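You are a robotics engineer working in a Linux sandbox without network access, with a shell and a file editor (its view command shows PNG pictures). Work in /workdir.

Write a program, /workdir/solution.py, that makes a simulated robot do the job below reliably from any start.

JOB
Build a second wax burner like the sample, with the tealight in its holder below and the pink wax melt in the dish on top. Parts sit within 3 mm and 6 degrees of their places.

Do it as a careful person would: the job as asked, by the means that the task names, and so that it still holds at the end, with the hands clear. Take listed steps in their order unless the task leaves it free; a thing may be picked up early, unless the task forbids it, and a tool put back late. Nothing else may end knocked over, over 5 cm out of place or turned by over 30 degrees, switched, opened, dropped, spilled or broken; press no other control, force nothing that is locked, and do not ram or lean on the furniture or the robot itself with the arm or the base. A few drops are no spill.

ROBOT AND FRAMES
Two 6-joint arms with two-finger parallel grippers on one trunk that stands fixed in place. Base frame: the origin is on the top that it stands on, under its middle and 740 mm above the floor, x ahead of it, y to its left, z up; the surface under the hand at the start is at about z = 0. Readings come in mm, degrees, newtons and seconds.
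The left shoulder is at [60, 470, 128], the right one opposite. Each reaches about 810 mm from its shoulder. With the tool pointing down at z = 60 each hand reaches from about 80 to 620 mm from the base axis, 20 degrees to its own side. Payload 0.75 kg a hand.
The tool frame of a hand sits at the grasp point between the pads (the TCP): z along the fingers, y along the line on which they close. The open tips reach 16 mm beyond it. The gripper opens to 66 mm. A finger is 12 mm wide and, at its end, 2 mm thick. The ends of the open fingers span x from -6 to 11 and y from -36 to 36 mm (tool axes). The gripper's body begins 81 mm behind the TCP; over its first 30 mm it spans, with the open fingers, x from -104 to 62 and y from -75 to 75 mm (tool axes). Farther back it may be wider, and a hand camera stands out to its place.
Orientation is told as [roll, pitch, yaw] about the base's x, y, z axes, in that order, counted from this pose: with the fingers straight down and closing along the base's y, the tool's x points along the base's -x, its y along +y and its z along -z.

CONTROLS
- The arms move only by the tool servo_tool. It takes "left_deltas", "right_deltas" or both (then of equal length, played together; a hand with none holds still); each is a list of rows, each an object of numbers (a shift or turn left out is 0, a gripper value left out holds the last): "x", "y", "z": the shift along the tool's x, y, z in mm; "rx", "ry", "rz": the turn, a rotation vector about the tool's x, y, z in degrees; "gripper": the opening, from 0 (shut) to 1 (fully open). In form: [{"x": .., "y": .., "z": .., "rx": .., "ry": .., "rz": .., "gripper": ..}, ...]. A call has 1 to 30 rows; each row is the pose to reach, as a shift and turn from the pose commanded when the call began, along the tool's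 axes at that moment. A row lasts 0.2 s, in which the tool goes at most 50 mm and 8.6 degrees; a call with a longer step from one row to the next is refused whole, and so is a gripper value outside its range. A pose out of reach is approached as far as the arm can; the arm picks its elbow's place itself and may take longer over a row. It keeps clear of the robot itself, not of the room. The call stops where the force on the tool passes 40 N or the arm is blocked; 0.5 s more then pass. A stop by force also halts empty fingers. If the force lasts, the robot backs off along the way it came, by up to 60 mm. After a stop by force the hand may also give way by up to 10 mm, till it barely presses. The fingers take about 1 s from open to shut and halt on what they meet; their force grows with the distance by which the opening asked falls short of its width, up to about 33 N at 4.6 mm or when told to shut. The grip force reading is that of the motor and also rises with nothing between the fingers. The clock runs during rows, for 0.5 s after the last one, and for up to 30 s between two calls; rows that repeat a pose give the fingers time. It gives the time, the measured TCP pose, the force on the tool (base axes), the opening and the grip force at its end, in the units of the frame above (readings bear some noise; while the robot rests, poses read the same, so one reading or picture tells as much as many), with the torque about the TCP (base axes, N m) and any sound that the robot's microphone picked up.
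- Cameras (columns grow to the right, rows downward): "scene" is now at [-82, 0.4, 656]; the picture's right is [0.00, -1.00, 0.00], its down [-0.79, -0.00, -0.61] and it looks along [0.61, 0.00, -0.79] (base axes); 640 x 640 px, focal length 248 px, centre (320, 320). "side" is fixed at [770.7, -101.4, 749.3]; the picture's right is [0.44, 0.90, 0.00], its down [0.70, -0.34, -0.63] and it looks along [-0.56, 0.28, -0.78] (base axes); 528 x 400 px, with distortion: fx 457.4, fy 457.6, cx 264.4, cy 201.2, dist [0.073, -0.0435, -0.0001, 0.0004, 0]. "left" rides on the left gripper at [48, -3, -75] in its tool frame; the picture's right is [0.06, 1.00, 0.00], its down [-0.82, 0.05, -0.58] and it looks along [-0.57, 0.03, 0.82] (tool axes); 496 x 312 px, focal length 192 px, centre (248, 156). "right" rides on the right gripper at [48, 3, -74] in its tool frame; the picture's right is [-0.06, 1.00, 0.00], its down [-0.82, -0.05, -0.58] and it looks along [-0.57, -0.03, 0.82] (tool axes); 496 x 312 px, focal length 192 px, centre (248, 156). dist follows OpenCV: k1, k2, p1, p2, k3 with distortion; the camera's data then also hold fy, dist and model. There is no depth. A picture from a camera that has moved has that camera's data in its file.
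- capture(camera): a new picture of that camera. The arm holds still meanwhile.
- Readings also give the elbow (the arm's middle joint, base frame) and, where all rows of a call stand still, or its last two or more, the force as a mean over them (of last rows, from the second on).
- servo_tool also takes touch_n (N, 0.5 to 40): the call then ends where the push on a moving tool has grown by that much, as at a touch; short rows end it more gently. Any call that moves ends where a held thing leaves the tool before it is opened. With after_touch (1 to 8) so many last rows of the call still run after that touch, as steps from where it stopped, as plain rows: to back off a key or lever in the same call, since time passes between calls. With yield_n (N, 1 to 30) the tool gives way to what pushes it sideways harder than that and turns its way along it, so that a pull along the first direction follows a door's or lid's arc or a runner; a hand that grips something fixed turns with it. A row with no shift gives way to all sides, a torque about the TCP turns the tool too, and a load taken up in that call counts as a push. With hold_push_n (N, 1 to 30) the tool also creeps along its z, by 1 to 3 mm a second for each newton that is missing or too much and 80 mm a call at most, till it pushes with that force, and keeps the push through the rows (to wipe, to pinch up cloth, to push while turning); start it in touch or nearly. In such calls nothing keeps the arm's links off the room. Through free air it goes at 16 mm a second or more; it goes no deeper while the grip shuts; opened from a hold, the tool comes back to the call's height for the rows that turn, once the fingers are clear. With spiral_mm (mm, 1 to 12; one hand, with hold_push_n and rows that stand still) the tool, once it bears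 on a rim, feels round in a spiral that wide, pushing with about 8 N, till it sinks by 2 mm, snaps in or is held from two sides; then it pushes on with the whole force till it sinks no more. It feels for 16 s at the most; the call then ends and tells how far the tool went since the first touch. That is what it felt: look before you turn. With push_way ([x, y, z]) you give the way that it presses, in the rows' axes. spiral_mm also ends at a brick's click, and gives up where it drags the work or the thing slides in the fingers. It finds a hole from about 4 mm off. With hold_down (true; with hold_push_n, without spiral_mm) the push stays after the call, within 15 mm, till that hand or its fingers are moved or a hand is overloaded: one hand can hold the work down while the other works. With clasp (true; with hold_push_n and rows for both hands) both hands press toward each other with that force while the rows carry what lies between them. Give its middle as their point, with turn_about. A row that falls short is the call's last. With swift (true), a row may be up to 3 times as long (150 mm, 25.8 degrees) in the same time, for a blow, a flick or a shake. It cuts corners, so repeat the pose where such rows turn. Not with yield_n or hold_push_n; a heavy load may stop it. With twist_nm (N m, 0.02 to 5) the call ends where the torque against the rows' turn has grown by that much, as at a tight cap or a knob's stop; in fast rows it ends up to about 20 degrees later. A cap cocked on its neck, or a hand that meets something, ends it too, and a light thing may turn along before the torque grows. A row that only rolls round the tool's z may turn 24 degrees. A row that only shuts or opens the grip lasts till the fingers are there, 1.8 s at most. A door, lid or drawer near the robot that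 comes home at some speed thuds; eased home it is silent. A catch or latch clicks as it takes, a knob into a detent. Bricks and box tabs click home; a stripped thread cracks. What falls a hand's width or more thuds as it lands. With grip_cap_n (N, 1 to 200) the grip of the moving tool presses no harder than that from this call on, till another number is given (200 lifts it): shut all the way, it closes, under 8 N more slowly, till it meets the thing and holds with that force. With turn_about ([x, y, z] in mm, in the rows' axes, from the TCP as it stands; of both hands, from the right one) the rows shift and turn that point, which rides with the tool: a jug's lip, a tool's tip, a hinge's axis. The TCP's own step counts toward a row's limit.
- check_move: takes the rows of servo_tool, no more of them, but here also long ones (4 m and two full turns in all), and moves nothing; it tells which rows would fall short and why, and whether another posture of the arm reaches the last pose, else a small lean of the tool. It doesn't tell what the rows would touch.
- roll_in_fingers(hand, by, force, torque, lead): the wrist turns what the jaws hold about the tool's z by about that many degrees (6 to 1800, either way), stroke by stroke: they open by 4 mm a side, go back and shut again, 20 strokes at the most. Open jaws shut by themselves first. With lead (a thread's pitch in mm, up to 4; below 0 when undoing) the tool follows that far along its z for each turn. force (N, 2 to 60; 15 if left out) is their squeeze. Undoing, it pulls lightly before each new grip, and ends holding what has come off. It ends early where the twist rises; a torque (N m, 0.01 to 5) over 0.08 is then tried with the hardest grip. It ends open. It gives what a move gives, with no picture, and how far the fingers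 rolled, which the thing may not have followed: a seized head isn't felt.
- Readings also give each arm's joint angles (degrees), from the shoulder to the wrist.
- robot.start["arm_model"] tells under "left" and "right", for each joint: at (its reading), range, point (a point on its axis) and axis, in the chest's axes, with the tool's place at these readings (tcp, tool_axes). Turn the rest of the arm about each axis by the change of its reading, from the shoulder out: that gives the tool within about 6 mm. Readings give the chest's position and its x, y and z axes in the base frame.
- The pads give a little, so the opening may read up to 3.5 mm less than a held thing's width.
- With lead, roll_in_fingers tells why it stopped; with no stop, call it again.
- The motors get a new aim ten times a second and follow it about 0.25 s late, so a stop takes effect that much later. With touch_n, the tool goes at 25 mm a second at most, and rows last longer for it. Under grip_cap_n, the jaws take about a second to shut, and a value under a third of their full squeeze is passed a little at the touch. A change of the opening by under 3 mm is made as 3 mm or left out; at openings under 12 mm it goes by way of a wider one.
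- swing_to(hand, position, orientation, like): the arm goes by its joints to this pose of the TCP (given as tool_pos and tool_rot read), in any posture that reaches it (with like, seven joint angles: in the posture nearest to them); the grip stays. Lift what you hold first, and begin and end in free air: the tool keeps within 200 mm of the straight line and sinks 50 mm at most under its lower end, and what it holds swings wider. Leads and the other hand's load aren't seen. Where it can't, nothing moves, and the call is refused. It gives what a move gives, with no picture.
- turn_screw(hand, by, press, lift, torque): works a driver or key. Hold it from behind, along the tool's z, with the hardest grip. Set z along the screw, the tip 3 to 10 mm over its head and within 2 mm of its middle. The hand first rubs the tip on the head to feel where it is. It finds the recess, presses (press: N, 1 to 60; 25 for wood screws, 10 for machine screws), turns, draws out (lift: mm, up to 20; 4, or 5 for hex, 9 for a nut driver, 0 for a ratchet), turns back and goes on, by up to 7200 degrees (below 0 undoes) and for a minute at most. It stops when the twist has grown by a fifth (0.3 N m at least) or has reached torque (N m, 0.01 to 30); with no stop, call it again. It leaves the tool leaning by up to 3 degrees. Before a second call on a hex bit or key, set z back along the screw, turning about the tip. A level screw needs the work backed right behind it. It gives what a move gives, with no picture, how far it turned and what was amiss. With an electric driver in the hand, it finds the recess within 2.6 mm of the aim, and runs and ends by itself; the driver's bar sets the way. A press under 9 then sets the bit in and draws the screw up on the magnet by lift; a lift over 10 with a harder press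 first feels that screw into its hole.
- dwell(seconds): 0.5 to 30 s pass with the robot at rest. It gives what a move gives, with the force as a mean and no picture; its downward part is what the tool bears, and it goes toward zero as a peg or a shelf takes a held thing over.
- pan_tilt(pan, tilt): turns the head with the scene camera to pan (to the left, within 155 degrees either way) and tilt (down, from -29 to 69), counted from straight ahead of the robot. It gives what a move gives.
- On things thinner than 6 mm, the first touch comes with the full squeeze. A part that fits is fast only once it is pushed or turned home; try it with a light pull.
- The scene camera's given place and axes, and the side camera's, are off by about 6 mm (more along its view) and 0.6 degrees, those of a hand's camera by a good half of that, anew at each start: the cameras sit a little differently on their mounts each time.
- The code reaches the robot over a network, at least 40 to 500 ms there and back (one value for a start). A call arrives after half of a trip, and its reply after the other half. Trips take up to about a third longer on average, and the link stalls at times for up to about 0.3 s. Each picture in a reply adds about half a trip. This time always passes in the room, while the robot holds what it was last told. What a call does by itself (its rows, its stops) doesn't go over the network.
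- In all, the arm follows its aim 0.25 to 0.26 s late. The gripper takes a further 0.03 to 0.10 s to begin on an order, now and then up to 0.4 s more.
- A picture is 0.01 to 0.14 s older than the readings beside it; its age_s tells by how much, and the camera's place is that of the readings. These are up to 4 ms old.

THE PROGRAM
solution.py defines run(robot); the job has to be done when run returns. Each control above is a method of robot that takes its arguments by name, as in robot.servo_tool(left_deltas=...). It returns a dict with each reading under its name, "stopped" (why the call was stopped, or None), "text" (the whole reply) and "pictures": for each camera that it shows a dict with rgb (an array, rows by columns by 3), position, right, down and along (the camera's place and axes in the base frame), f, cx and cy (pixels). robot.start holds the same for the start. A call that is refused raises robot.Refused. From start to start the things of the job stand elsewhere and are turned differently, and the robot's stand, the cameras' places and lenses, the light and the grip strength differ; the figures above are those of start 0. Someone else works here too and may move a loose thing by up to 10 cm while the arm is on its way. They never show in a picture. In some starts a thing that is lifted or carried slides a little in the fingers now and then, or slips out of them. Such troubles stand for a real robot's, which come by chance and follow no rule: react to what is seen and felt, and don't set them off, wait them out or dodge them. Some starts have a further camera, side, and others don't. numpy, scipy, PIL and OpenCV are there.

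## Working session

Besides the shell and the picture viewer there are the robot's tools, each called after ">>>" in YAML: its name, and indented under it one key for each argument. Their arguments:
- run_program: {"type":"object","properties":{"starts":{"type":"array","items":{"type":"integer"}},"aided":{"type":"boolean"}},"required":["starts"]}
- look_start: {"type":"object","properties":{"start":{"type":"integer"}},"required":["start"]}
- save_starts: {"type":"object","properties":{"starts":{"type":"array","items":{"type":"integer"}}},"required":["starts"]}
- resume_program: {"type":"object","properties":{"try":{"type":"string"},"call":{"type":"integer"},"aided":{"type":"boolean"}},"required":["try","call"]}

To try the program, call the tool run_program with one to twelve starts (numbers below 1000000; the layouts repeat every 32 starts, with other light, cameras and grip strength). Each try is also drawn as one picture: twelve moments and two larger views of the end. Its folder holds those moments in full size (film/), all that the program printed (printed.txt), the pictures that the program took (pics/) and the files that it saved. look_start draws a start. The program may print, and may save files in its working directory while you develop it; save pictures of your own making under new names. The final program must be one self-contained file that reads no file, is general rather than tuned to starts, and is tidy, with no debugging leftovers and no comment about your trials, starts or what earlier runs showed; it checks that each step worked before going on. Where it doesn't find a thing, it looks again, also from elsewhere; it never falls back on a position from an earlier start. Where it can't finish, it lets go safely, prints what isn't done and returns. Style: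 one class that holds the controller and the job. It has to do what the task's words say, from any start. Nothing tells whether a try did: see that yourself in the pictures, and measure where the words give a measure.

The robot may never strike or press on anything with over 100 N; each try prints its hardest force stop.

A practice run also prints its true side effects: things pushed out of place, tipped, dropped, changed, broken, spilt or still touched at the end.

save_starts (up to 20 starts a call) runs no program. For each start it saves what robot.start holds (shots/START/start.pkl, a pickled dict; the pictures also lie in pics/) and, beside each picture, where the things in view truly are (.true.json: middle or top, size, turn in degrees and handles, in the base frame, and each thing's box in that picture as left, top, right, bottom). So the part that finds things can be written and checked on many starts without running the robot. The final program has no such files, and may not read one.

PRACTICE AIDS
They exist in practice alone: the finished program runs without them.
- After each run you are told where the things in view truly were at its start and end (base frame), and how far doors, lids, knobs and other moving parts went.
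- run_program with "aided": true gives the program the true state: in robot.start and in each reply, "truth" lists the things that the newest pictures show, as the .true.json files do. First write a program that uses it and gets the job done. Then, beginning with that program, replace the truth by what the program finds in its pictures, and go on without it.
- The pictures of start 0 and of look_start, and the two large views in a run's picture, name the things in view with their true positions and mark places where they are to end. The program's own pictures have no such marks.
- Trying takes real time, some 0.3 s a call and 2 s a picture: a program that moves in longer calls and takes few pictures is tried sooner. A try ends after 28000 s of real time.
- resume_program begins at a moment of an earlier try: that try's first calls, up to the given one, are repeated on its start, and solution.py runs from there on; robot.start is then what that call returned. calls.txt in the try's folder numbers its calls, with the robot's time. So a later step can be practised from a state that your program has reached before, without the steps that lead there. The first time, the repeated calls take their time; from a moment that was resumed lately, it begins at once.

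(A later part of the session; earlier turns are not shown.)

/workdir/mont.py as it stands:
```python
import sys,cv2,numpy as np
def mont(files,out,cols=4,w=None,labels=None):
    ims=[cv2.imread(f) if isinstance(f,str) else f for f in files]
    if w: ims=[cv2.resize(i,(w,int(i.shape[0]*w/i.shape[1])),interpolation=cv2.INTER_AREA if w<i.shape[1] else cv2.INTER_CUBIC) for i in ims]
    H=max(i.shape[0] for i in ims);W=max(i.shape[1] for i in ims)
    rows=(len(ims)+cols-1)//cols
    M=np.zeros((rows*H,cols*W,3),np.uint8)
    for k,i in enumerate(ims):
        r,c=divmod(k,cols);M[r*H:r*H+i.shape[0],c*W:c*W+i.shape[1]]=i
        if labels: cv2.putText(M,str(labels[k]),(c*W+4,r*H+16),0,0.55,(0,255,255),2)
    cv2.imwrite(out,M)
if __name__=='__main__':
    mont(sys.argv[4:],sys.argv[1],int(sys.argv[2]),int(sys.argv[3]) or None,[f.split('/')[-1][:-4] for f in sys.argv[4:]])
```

```bash
cd /workdir; grep -E "^(left|right) cmd" runs/005_start0/printed.txt | cut -c1-200; ls runs/005_start0/pics/*.png | tr '\n' ' '
```

```text
left cmd [ 2. -2.  2.  2.  2.  2.] lag [-0.24 -1.22  0.52  0.44  0.29 -0.4 ] tau [-0.29  0.15 -0.96 -0.18 -0.81 -0.05] 7.2
left cmd [-2.  2. -2. -2. -2. -2.] lag [-0.47  0.15 -0.55 -0.19  0.02 -0.68] tau [0.38 0.39 1.26 0.27 0.74 0.05] 9.1
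left cmd [ 2. -2.  2.  2.  2.  2.] lag [-0.   -0.85  0.04  0.23  0.47 -0.25] tau [-0.26 -0.17 -1.38 -0.19 -0.91 -0.05] 10.9
left cmd [-2.  2. -2. -2. -2. -2.] lag [-0.86 -0.28 -0.12  0.05 -0.2  -1.19] tau [-0.06  0.15  0.93  0.08  0.64  0.08] 12.7
left cmd [-2.  2. -2. -2. -2. -2.] lag [-0.84 -0.33 -0.01  0.05 -0.25 -1.18] tau [0.07 0.01 0.99 0.12 0.77 0.04] 14.3
left cmd [-2.  2. -2. -2. -2. -2.] lag [-0.83 -0.36  0.06  0.04 -0.16 -1.16] tau [-0.18 -0.08  0.35 -0.    0.34  0.04] 16.9
left cmd [-1.7  1.7 -1.7 -1.7 -1.7 -1.7] lag [-0.53 -0.64  0.09  0.35  0.26 -0.87] tau [ 0.05  0.23 -0.7   0.   -0.6  -0.  ] 18.1
left cmd [-1.4  1.4 -1.4 -1.4 -1.4 -1.4] lag [-0.2  -0.95  0.27  0.33  0.16 -0.51] tau [ 0.3  -0.23 -1.1   0.07 -0.7  -0.04] 19.3
left cmd [-1.1  1.1 -1.1 -1.1 -1.1 -1.1] lag [-0.23 -1.11  0.26  0.38  0.05 -0.5 ] tau [-0.1   0.26 -0.69 -0.13 -0.68 -0.07] 20.5
left cmd [-0.8  0.8 -0.8 -0.8 -0.8 -0.8] lag [-0.08 -1.16  0.46  0.32  0.25 -0.31] tau [-0.15 -0.21 -1.25 -0.16 -0.83 -0.03] 21.7
left cmd [-0.5  0.5 -0.5 -0.5 -0.5 -0.5] lag [-0.14 -1.34  0.7   0.37 -0.09 -0.33] tau [-0.34 -0.22 -1.06 -0.22 -0.72 -0.07] 22.9
left cmd [-0.2  0.2 -0.2 -0.2 -0.2 -0.2] lag [-0.09 -1.25  0.58  0.1   0.06 -0.32] tau [ 0.09 -0.2  -1.16  0.06 -0.74 -0.02] 24.1
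left cmd [ 0.1 -0.1  0.1  0.1  0.1  0.1] lag [-0.06 -1.02  0.16  0.34  0.34 -0.28] tau [ 0.14  0.   -1.09  0.   -0.75 -0.04] 25.4
left cmd [ 0.4 -0.4  0.4  0.4  0.4  0.4] lag [-0.15 -1.18  0.26  0.37  0.12 -0.34] tau [-0.28 -0.19 -0.99 -0.16 -0.66 -0.04] 26.6
left cmd [ 0.7 -0.7  0.7  0.7  0.7  0.7] lag [-0.17 -0.84 -0.04  0.44  0.44 -0.34] tau [ 0.   -0.01 -1.08 -0.05 -0.72 -0.02] 27.8
left cmd [ 1. -1.  1.  1.  1.  1.] lag [-0.26 -1.06  0.14  0.32  0.21 -0.49] tau [ 0.01 -0.26 -1.21 -0.05 -0.68 -0.02] 29.0
left cmd [ 0.7 -0.7  0.7  0.7  0.7  0.7] lag [-0.53 -0.74 -0.15  0.23  0.09 -0.68] tau [ 0.06  0.11 -0.08  0.04 -0.15 -0.  ] 30.2
left cmd [ 0.4 -0.4  0.4  0.4  0.4  0.4] lag [-0.77 -0.45 -0.22  0.21 -0.14 -0.95] tau [0.06 0.27 0.61 0.08 0.32 0.04] 31.4
left cmd [ 0.1 -0.1  0.1  0.1  0.1  0.1] lag [-0.72 -0.13 -0.35  0.18  0.08 -0.83] tau [0.03 0.04 0.63 0.05 0.48 0.06] 32.6
left cmd [-0.2  0.2 -0.2 -0.2 -0.2 -0.2] lag [-0.83  0.17 -0.56  0.08  0.2  -0.96] tau [0.05 0.18 0.85 0.09 0.57 0.08] 33.9
left cmd [-0.5  0.5 -0.5 -0.5 -0.5 -0.5] lag [-0.7  -0.07 -0.23  0.14 -0.11 -0.77] tau [0.07 0.26 0.88 0.03 0.51 0.03] 35.1
left cmd [-0.8  0.8 -0.8 -0.8 -0.8 -0.8] lag [-0.85  0.05 -0.44  0.03  0.19 -0.94] tau [ 0.18 -0.06  0.4   0.14  0.35  0.02] 36.3
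left cmd [-1.1  1.1 -1.1 -1.1 -1.1 -1.1] lag [-0.75  0.06 -0.41  0.22 -0.04 -0.79] tau [0.35 0.22 1.25 0.24 0.84 0.04] 37.5
left cmd [ 2. -2.  2.  2.  2.  2.] lag [-0.15 -1.1   0.36  0.16  0.33 -0.38] tau [-0.27  0.17 -1.1  -0.15 -0.93 -0.02] 42.5
left cmd [-2.  2. -2. -2. -2. -2.] lag [-0.99  0.05 -0.4   0.12 -0.17 -1.04] tau [0.22 0.18 1.01 0.17 0.71 0.03] 47.5
left cmd [ 2. -2.  2.  2.  2.  2.] lag [-0.25 -0.99  0.37  0.58  0.21 -0.52] tau [-0.12 -0.25 -1.19 -0.11 -0.72 -0.03] 52.5
left cmd [-2.  2. -2. -2. -2. -2.] lag [-0.76 -0.25 -0.   -0.05  0.01 -0.78] tau [ 0.06  0.24 -0.    0.03 -0.1   0.02] 57.6
left cmd [0. 0. 0. 0. 0. 0.] lag [-0.42 -0.53  0.03  0.29  0.23 -0.55] tau [ 0.3  -0.05 -0.24  0.15 -0.13  0.02] 64.2
left cmd [0. 0. 0. 0. 0. 0.] lag [-0.49 -0.39 -0.04  0.15  0.29 -0.6 ] tau [-0.19  0.23  0.29 -0.16  0.07 -0.01] 70.8
left cmd [0. 0. 0. 0. 0. 0.] lag [-0.34 -0.37 -0.06  0.15  0.16 -0.55] tau [-0.27  0.29  0.23 -0.13 -0.04 -0.01] 77.4
right cmd [ 2. -2.  2.  2.  2.  2.] lag [-0.05 -1.02 -0.21  0.21  0.6   0.09] tau [-0.16 -0.05 -0.9  -0.09 -0.66 -0.05] 80.8
right cmd [-2.  2. -2. -2. -2. -2.] lag [-0.52  0.05 -0.97  0.11  0.12 -0.39] tau [-0.26 -0.04  0.87 -0.04  0.65  0.06] 82.7
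right cmd [ 2. -2.  2.  2.  2.  2.] lag [-0.08 -1.08  0.06  0.27  0.18  0.05] tau [ 0.23 -0.11 -0.8   0.1  -0.5  -0.04] 84.5
right cmd [-2.  2. -2. -2. -2. -2.] lag [-0.48 -0.13 -0.77 -0.11  0.16 -0.5 ] tau [-0.09 -0.05  0.92  0.01  0.69  0.02] 86.3
right cmd [-2.  2. -2. -2. -2. -2.] lag [-0.46 -0.18 -0.68 -0.11  0.12 -0.48] tau [0.14 0.23 1.1  0.12 0.73 0.05] 87.9
right cmd [-2.  2. -2. -2. -2. -2.] lag [-0.45 -0.18 -0.67 -0.11  0.25 -0.47] tau [0.16 0.61 0.9  0.16 0.33 0.06] 90.5
right cmd [-1.7  1.7 -1.7 -1.7 -1.7 -1.7] lag [-0.15 -0.49 -0.29  0.2   0.2  -0.17] tau [ 0.12  0.02  0.02  0.01 -0.04 -0.04] 91.7
right cmd [-1.4  1.4 -1.4 -1.4 -1.4 -1.4] lag [ 0.14 -0.84 -0.02  0.14  0.36  0.21] tau [-0.22  0.21 -0.56 -0.15 -0.56 -0.04] 92.9
right cmd [-1.1  1.1 -1.1 -1.1 -1.1 -1.1] lag [ 0.06 -1.07 -0.14  0.11  0.49  0.1 ] tau [-0.26 -0.21 -1.13 -0.21 -0.71 -0.08] 94.1
right cmd [-0.8  0.8 -0.8 -0.8 -0.8 -0.8] lag [ 0.07 -1.17 -0.03  0.13  0.35  0.17] tau [-0.14 -0.06 -1.16 -0.14 -0.83 -0.06] 95.3
right cmd [-0.5  0.5 -0.5 -0.5 -0.5 -0.5] lag [ 0.13 -1.2   0.11  0.08 -0.1   0.41] tau [ 0.17  0.26 -0.89 -0.02 -0.81 -0.08] 96.6
right cmd [-0.2  0.2 -0.2 -0.2 -0.2 -0.2] lag [-0.01 -1.11 -0.01  0.31  0.29  0.28] tau [-0.08 -0.06 -0.93 -0.11 -0.62 -0.07] 97.8
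right cmd [ 0.1 -0.1  0.1  0.1  0.1  0.1] lag [-0.03 -1.16  0.05  0.32  0.14  0.32] tau [-0.13 -0.31 -1.26 -0.18 -0.71 -0.11] 99.0
right cmd [ 0.4 -0.4  0.4  0.4  0.4  0.4] lag [-0.02 -1.09 -0.11  0.04  0.39  0.25] tau [ 0.06 -0.17 -1.08  0.08 -0.73 -0.01] 100.2
right cmd [ 0.7 -0.7  0.7  0.7  0.7  0.7] lag [ 0.19 -1.08 -0.02 -0.02  0.25  0.43] tau [-0.27 -0.23 -0.88 -0.17 -0.56 -0.01] 101.4
right cmd [ 1. -1.  1.  1.  1.  1.] lag [ 0.11 -1.08 -0.08  0.27  0.46  0.35] tau [-0.27 -0.23 -1.34 -0.21 -0.82 -0.05] 102.6
right cmd [ 0.7 -0.7  0.7  0.7  0.7  0.7] lag [-0.22 -0.75 -0.41 -0.03  0.17  0.03] tau [-0.29  0.26  0.17 -0.13 -0.06  0.05] 103.8
right cmd [ 0.4 -0.4  0.4  0.4  0.4  0.4] lag [-0.55 -0.49 -0.59 -0.04 -0.07 -0.26] tau [0.31 0.33 1.11 0.22 0.64 0.03] 105.1
right cmd [ 0.1 -0.1  0.1  0.1  0.1  0.1] lag [-0.62 -0.21 -0.62 -0.04 -0.06 -0.5 ] tau [0.06 0.08 1.18 0.12 0.83 0.08] 106.3
right cmd [-0.2  0.2 -0.2 -0.2 -0.2 -0.2] lag [-0.62 -0.05 -0.83 -0.13  0.04 -0.54] tau [0.07 0.3  1.18 0.08 0.71 0.04] 107.5
right cmd [-0.5  0.5 -0.5 -0.5 -0.5 -0.5] lag [-0.68 -0.09 -0.77 -0.28  0.   -0.13] tau [0.6  0.54 1.34 0.38 0.7  0.02] 108.7
right cmd [-0.8  0.8 -0.8 -0.8 -0.8 -0.8] lag [-0.6  -0.05 -0.75 -0.38  0.    0.01] tau [0.26 0.08 0.84 0.21 0.59 0.05] 109.9
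right cmd [-1.1  1.1 -1.1 -1.1 -1.1 -1.1] lag [-0.72 -0.31 -0.39 -0.1  -0.24 -0.23] tau [0.07 0.22 1.29 0.14 0.79 0.06] 111.1
right cmd [ 2. -2.  2.  2.  2.  2.] lag [ 0.01 -1.15 -0.01  0.27  0.18  0.24] tau [-0.19  0.28 -0.97 -0.14 -0.83 -0.06] 116.1
right cmd [-2.  2. -2. -2. -2. -2.] lag [-0.76 -0.1  -0.67 -0.11  0.03 -0.47] tau [0.15 0.31 1.23 0.12 0.72 0.04] 121.2
right cmd [ 2. -2.  2.  2.  2.  2.] lag [-0.09 -0.98 -0.1   0.49  0.45  0.  ] tau [-0.03 -0.09 -0.83 -0.07 -0.55 -0.04] 126.2
right cmd [-2.  2. -2. -2. -2. -2.] lag [-0.74 -0.24 -0.58 -0.04  0.16 -0.37] tau [-0.06  0.14  0.46  0.02  0.3   0.07] 131.2
right cmd [0. 0. 0. 0. 0. 0.] lag [-0.08 -0.47 -0.4   0.22  0.38  0.07] tau [0.02 0.17 0.25 0.05 0.08 0.03] 137.8
right cmd [0. 0. 0. 0. 0. 0.] lag [-0.4  -0.44 -0.58 -0.29  0.31 -0.15] tau [0.24 0.16 0.43 0.06 0.22 0.  ] 144.4
right cmd [0. 0. 0. 0. 0. 0.] lag [-0.22 -0.68 -0.36  0.15  0.48 -0.05] tau [ 0.31 -0.07 -0.63  0.13 -0.39 -0.01] 151.0
runs/005_start0/pics/000_left.png runs/005_start0/pics/000_right.png runs/005_start0/pics/000_scene.png runs/005_start0/pics/000_side.png runs/005_start0/pics/090_right.png runs/005_start0/pics/093_right.png runs/005_start0/pics/097_right.png runs/005_start0/pics/100_right.png runs/005_start0/pics/103_right.png runs/005_start0/pics/107_right.png runs/005_start0/pics/110_left.png runs/005_start0/pics/112_left.png runs/005_start0/pics/115_left.png runs/005_start0/pics/117_left.png runs/005_start0/pics/119_left.png runs/005_start0/pics/122_left.png runs/005_start0/pics/124_left.png runs/005_start0/pics/126_left.png runs/005_start0/pics/128_left.png runs/005_start0/pics/130_left.png runs/005_start0/pics/134_right.png runs/005_start0/pics/135_side.png runs/005_start0/pics/137_right.png runs/005_start0/pics/138_side.png runs/005_start0/pics/141_right.png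 runs/005_start0/pics/142_side.png 
```

```bash
cd /workdir; f=$(ls runs/005_start0/pics/*.png | grep -v /000_); python3 mont.py pics/z.png 3 660 $(echo "$f" | head -12); python3 mont.py pics/z2.png 3 660 $(echo "$f" | tail -n +13)
```

```text
(no output)
```

View /workdir/pics/z.png

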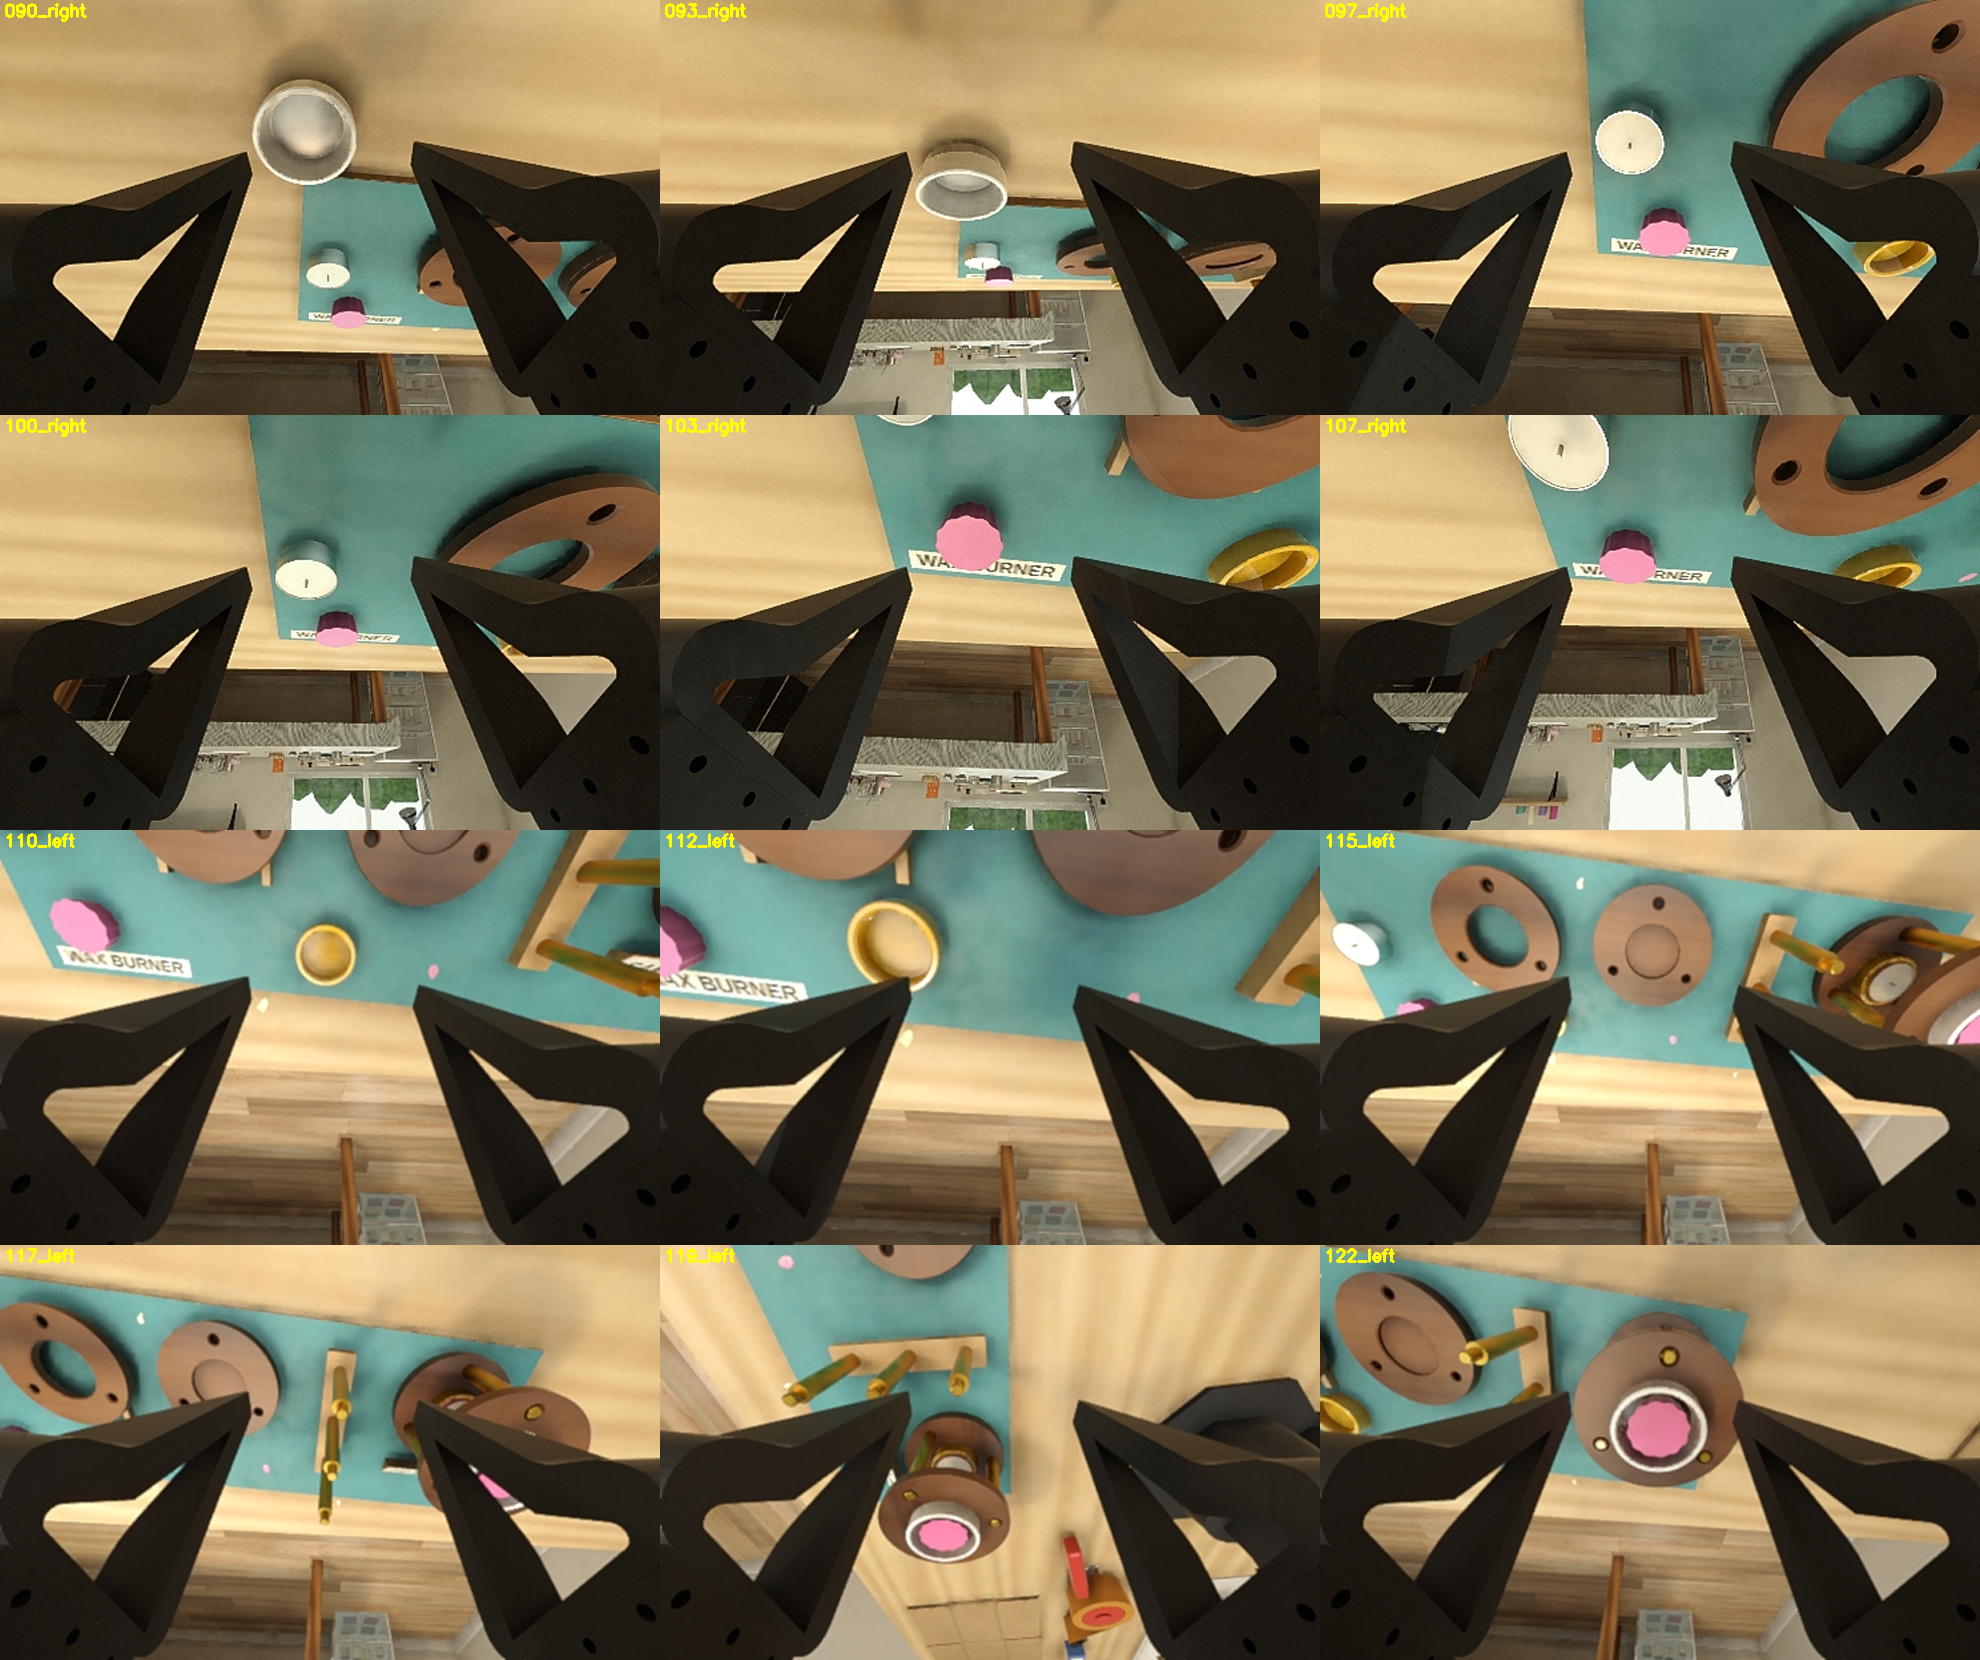

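View /workdir/pics/z2.png

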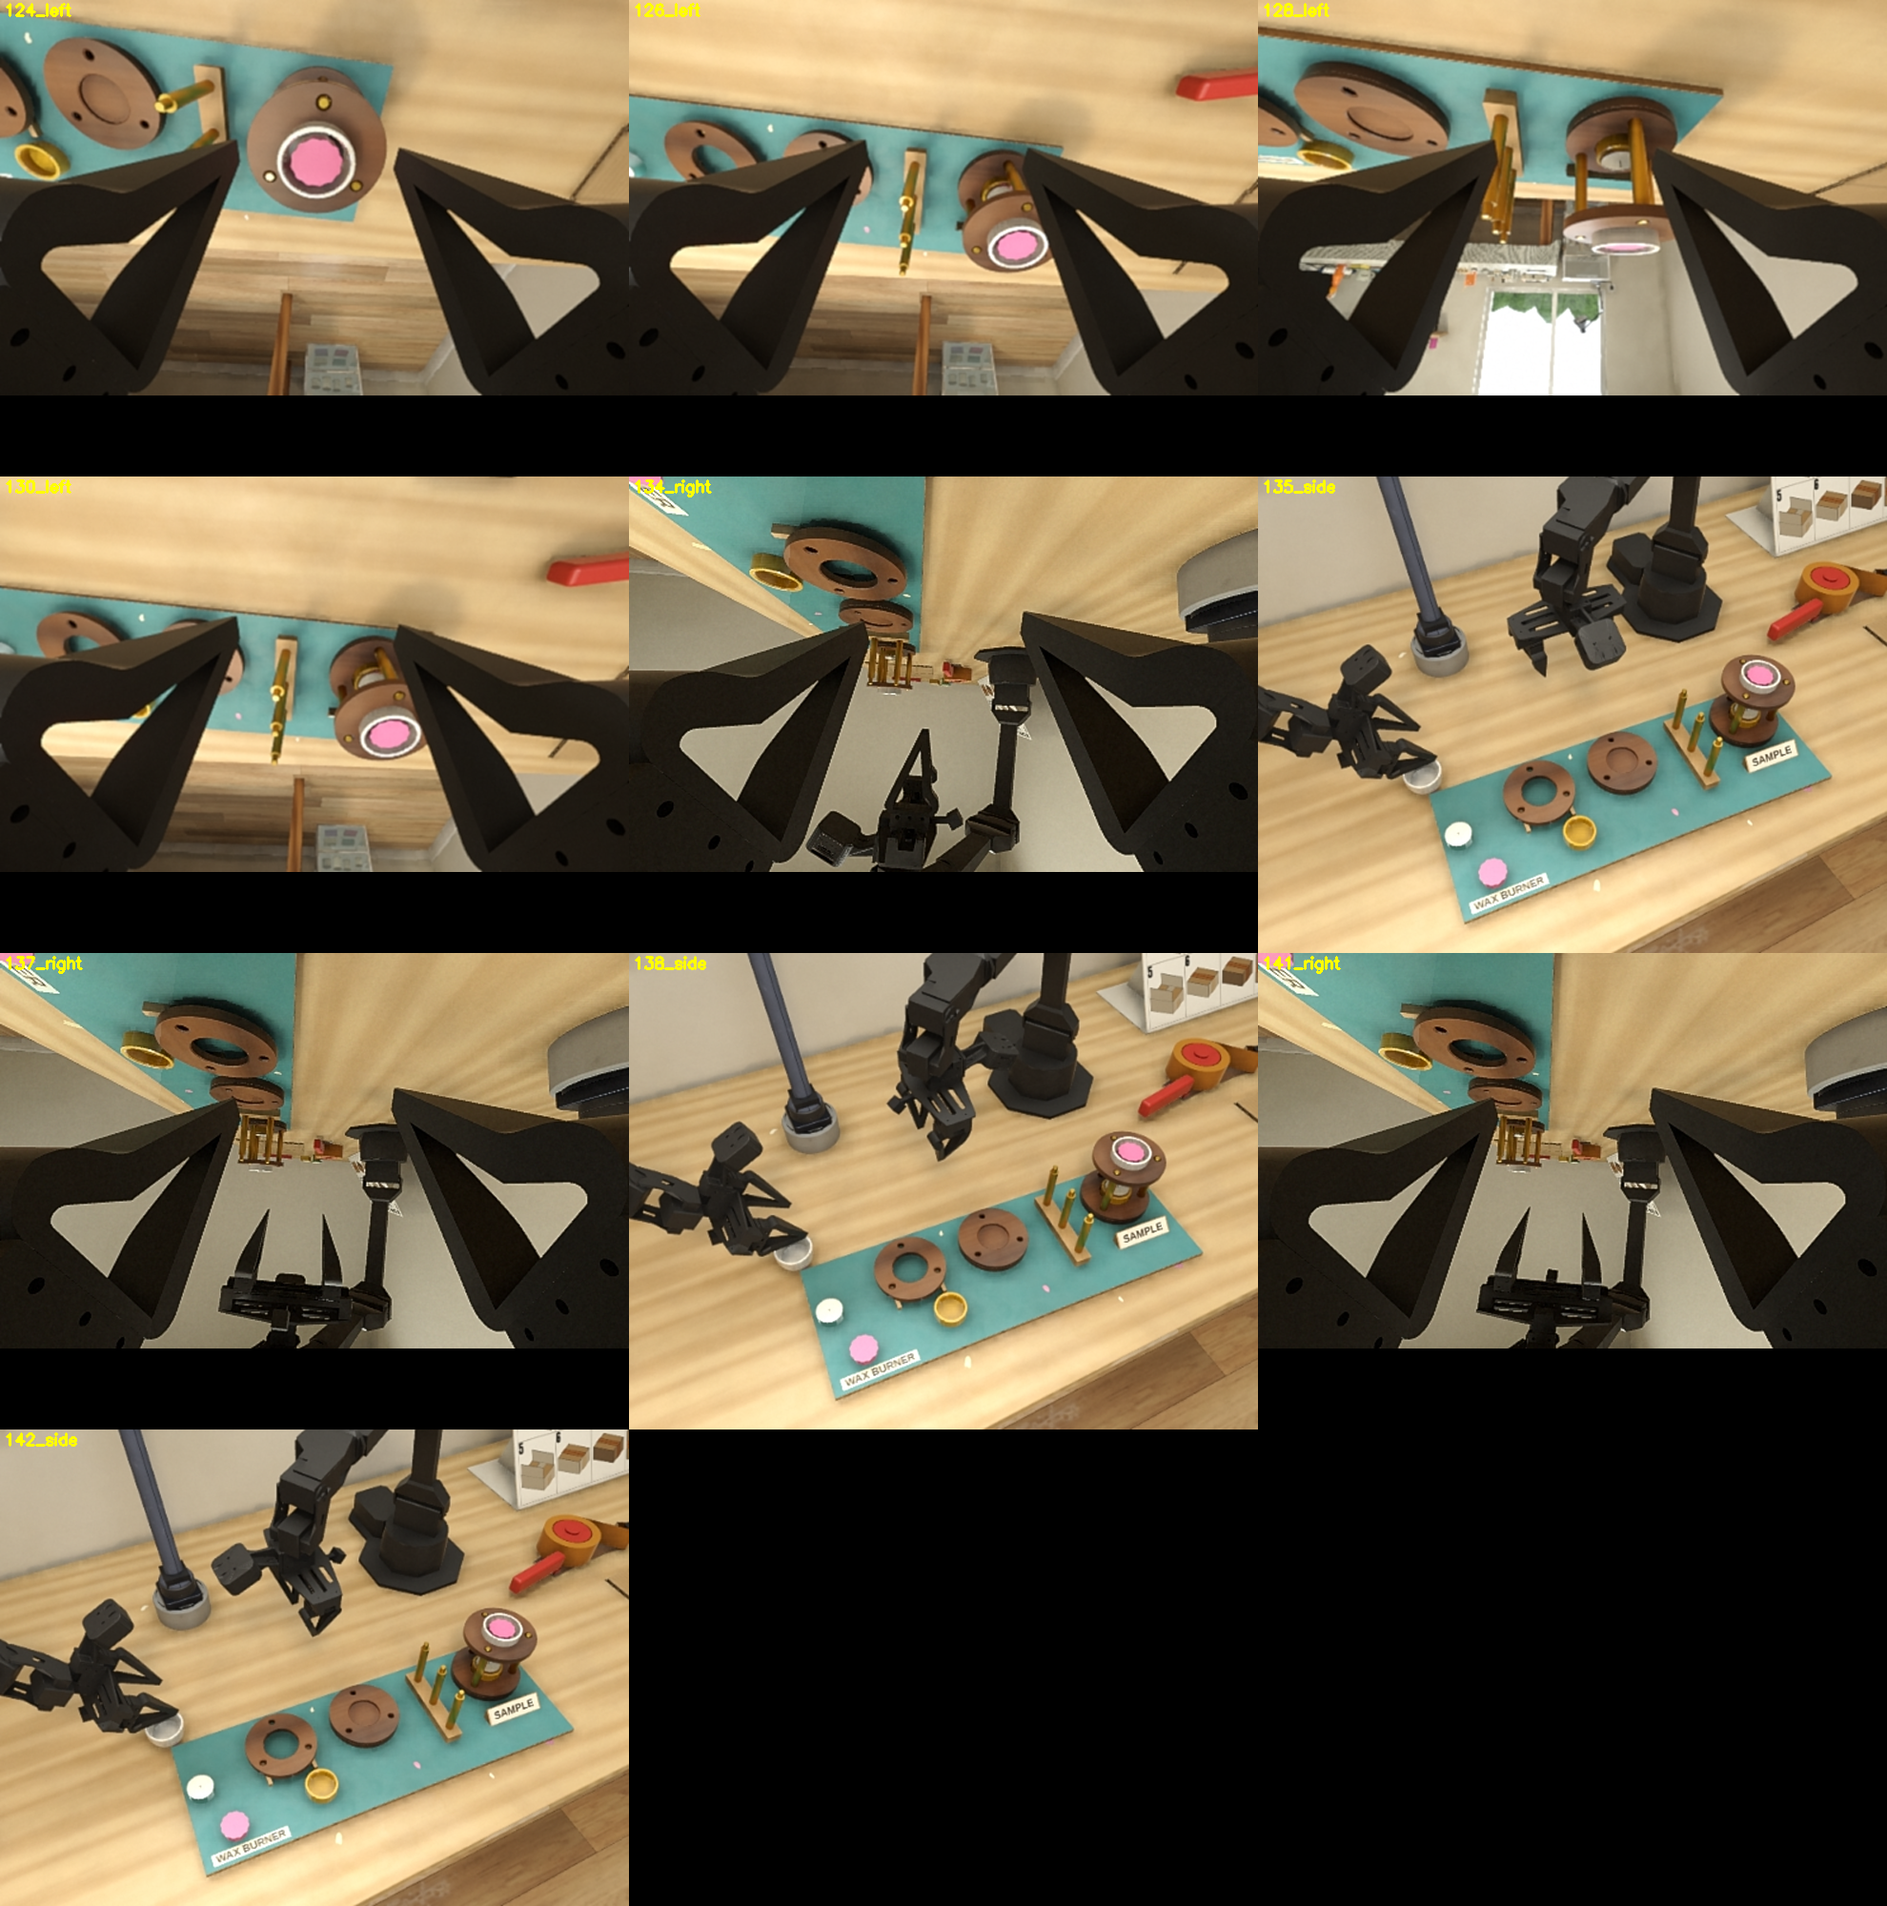

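```bash
cd /workdir; cat > dev/crop.py <<'E'
import sys,cv2,numpy as np
sys.path.insert(0,'/workdir')
from mont import mont
def crop(f,x,y,w,sc,g=1):
    a=cv2.imread(f); a=cv2.copyMakeBorder(a,200,200,200,200,0)[200+y-w:200+y+w,200+x-w:200+x+w]
    return cv2.resize((255*(a/255.)**g).astype(np.uint8),None,fx=sc,fy=sc,interpolation=cv2.INTER_CUBIC)
E
python3 - <<'E'
import sys; sys.path.insert(0,'dev')
from crop import *
d='runs/005_start0/pics/'
mont([crop(d+'090_right.png',229,100,50,6),crop(d+'093_right.png',227,135,50,6),crop(d+'097_right.png',235,110,50,6),crop(d+'100_right.png',232,120,50,6),crop(d+'103_right.png',235,95,50,6),crop(d+'107_right.png',232,110,50,6),crop(d+'112_left.png',178,88,50,6),crop(d+'103_right.png',450,112,50,6),crop(d+'122_left.png',255,135,75,4)],'pics/z.png',3)
mont([crop(d+'134_right.png',225,250,75,6,0.5),crop(d+'141_right.png',225,250,75,6,0.5),crop(d+'128_left.png',250,135,75,6,0.8),crop(d+'119_left.png',170,100,90,5)],'pics/z2.png',2)
E
```

```text
(no output)
```

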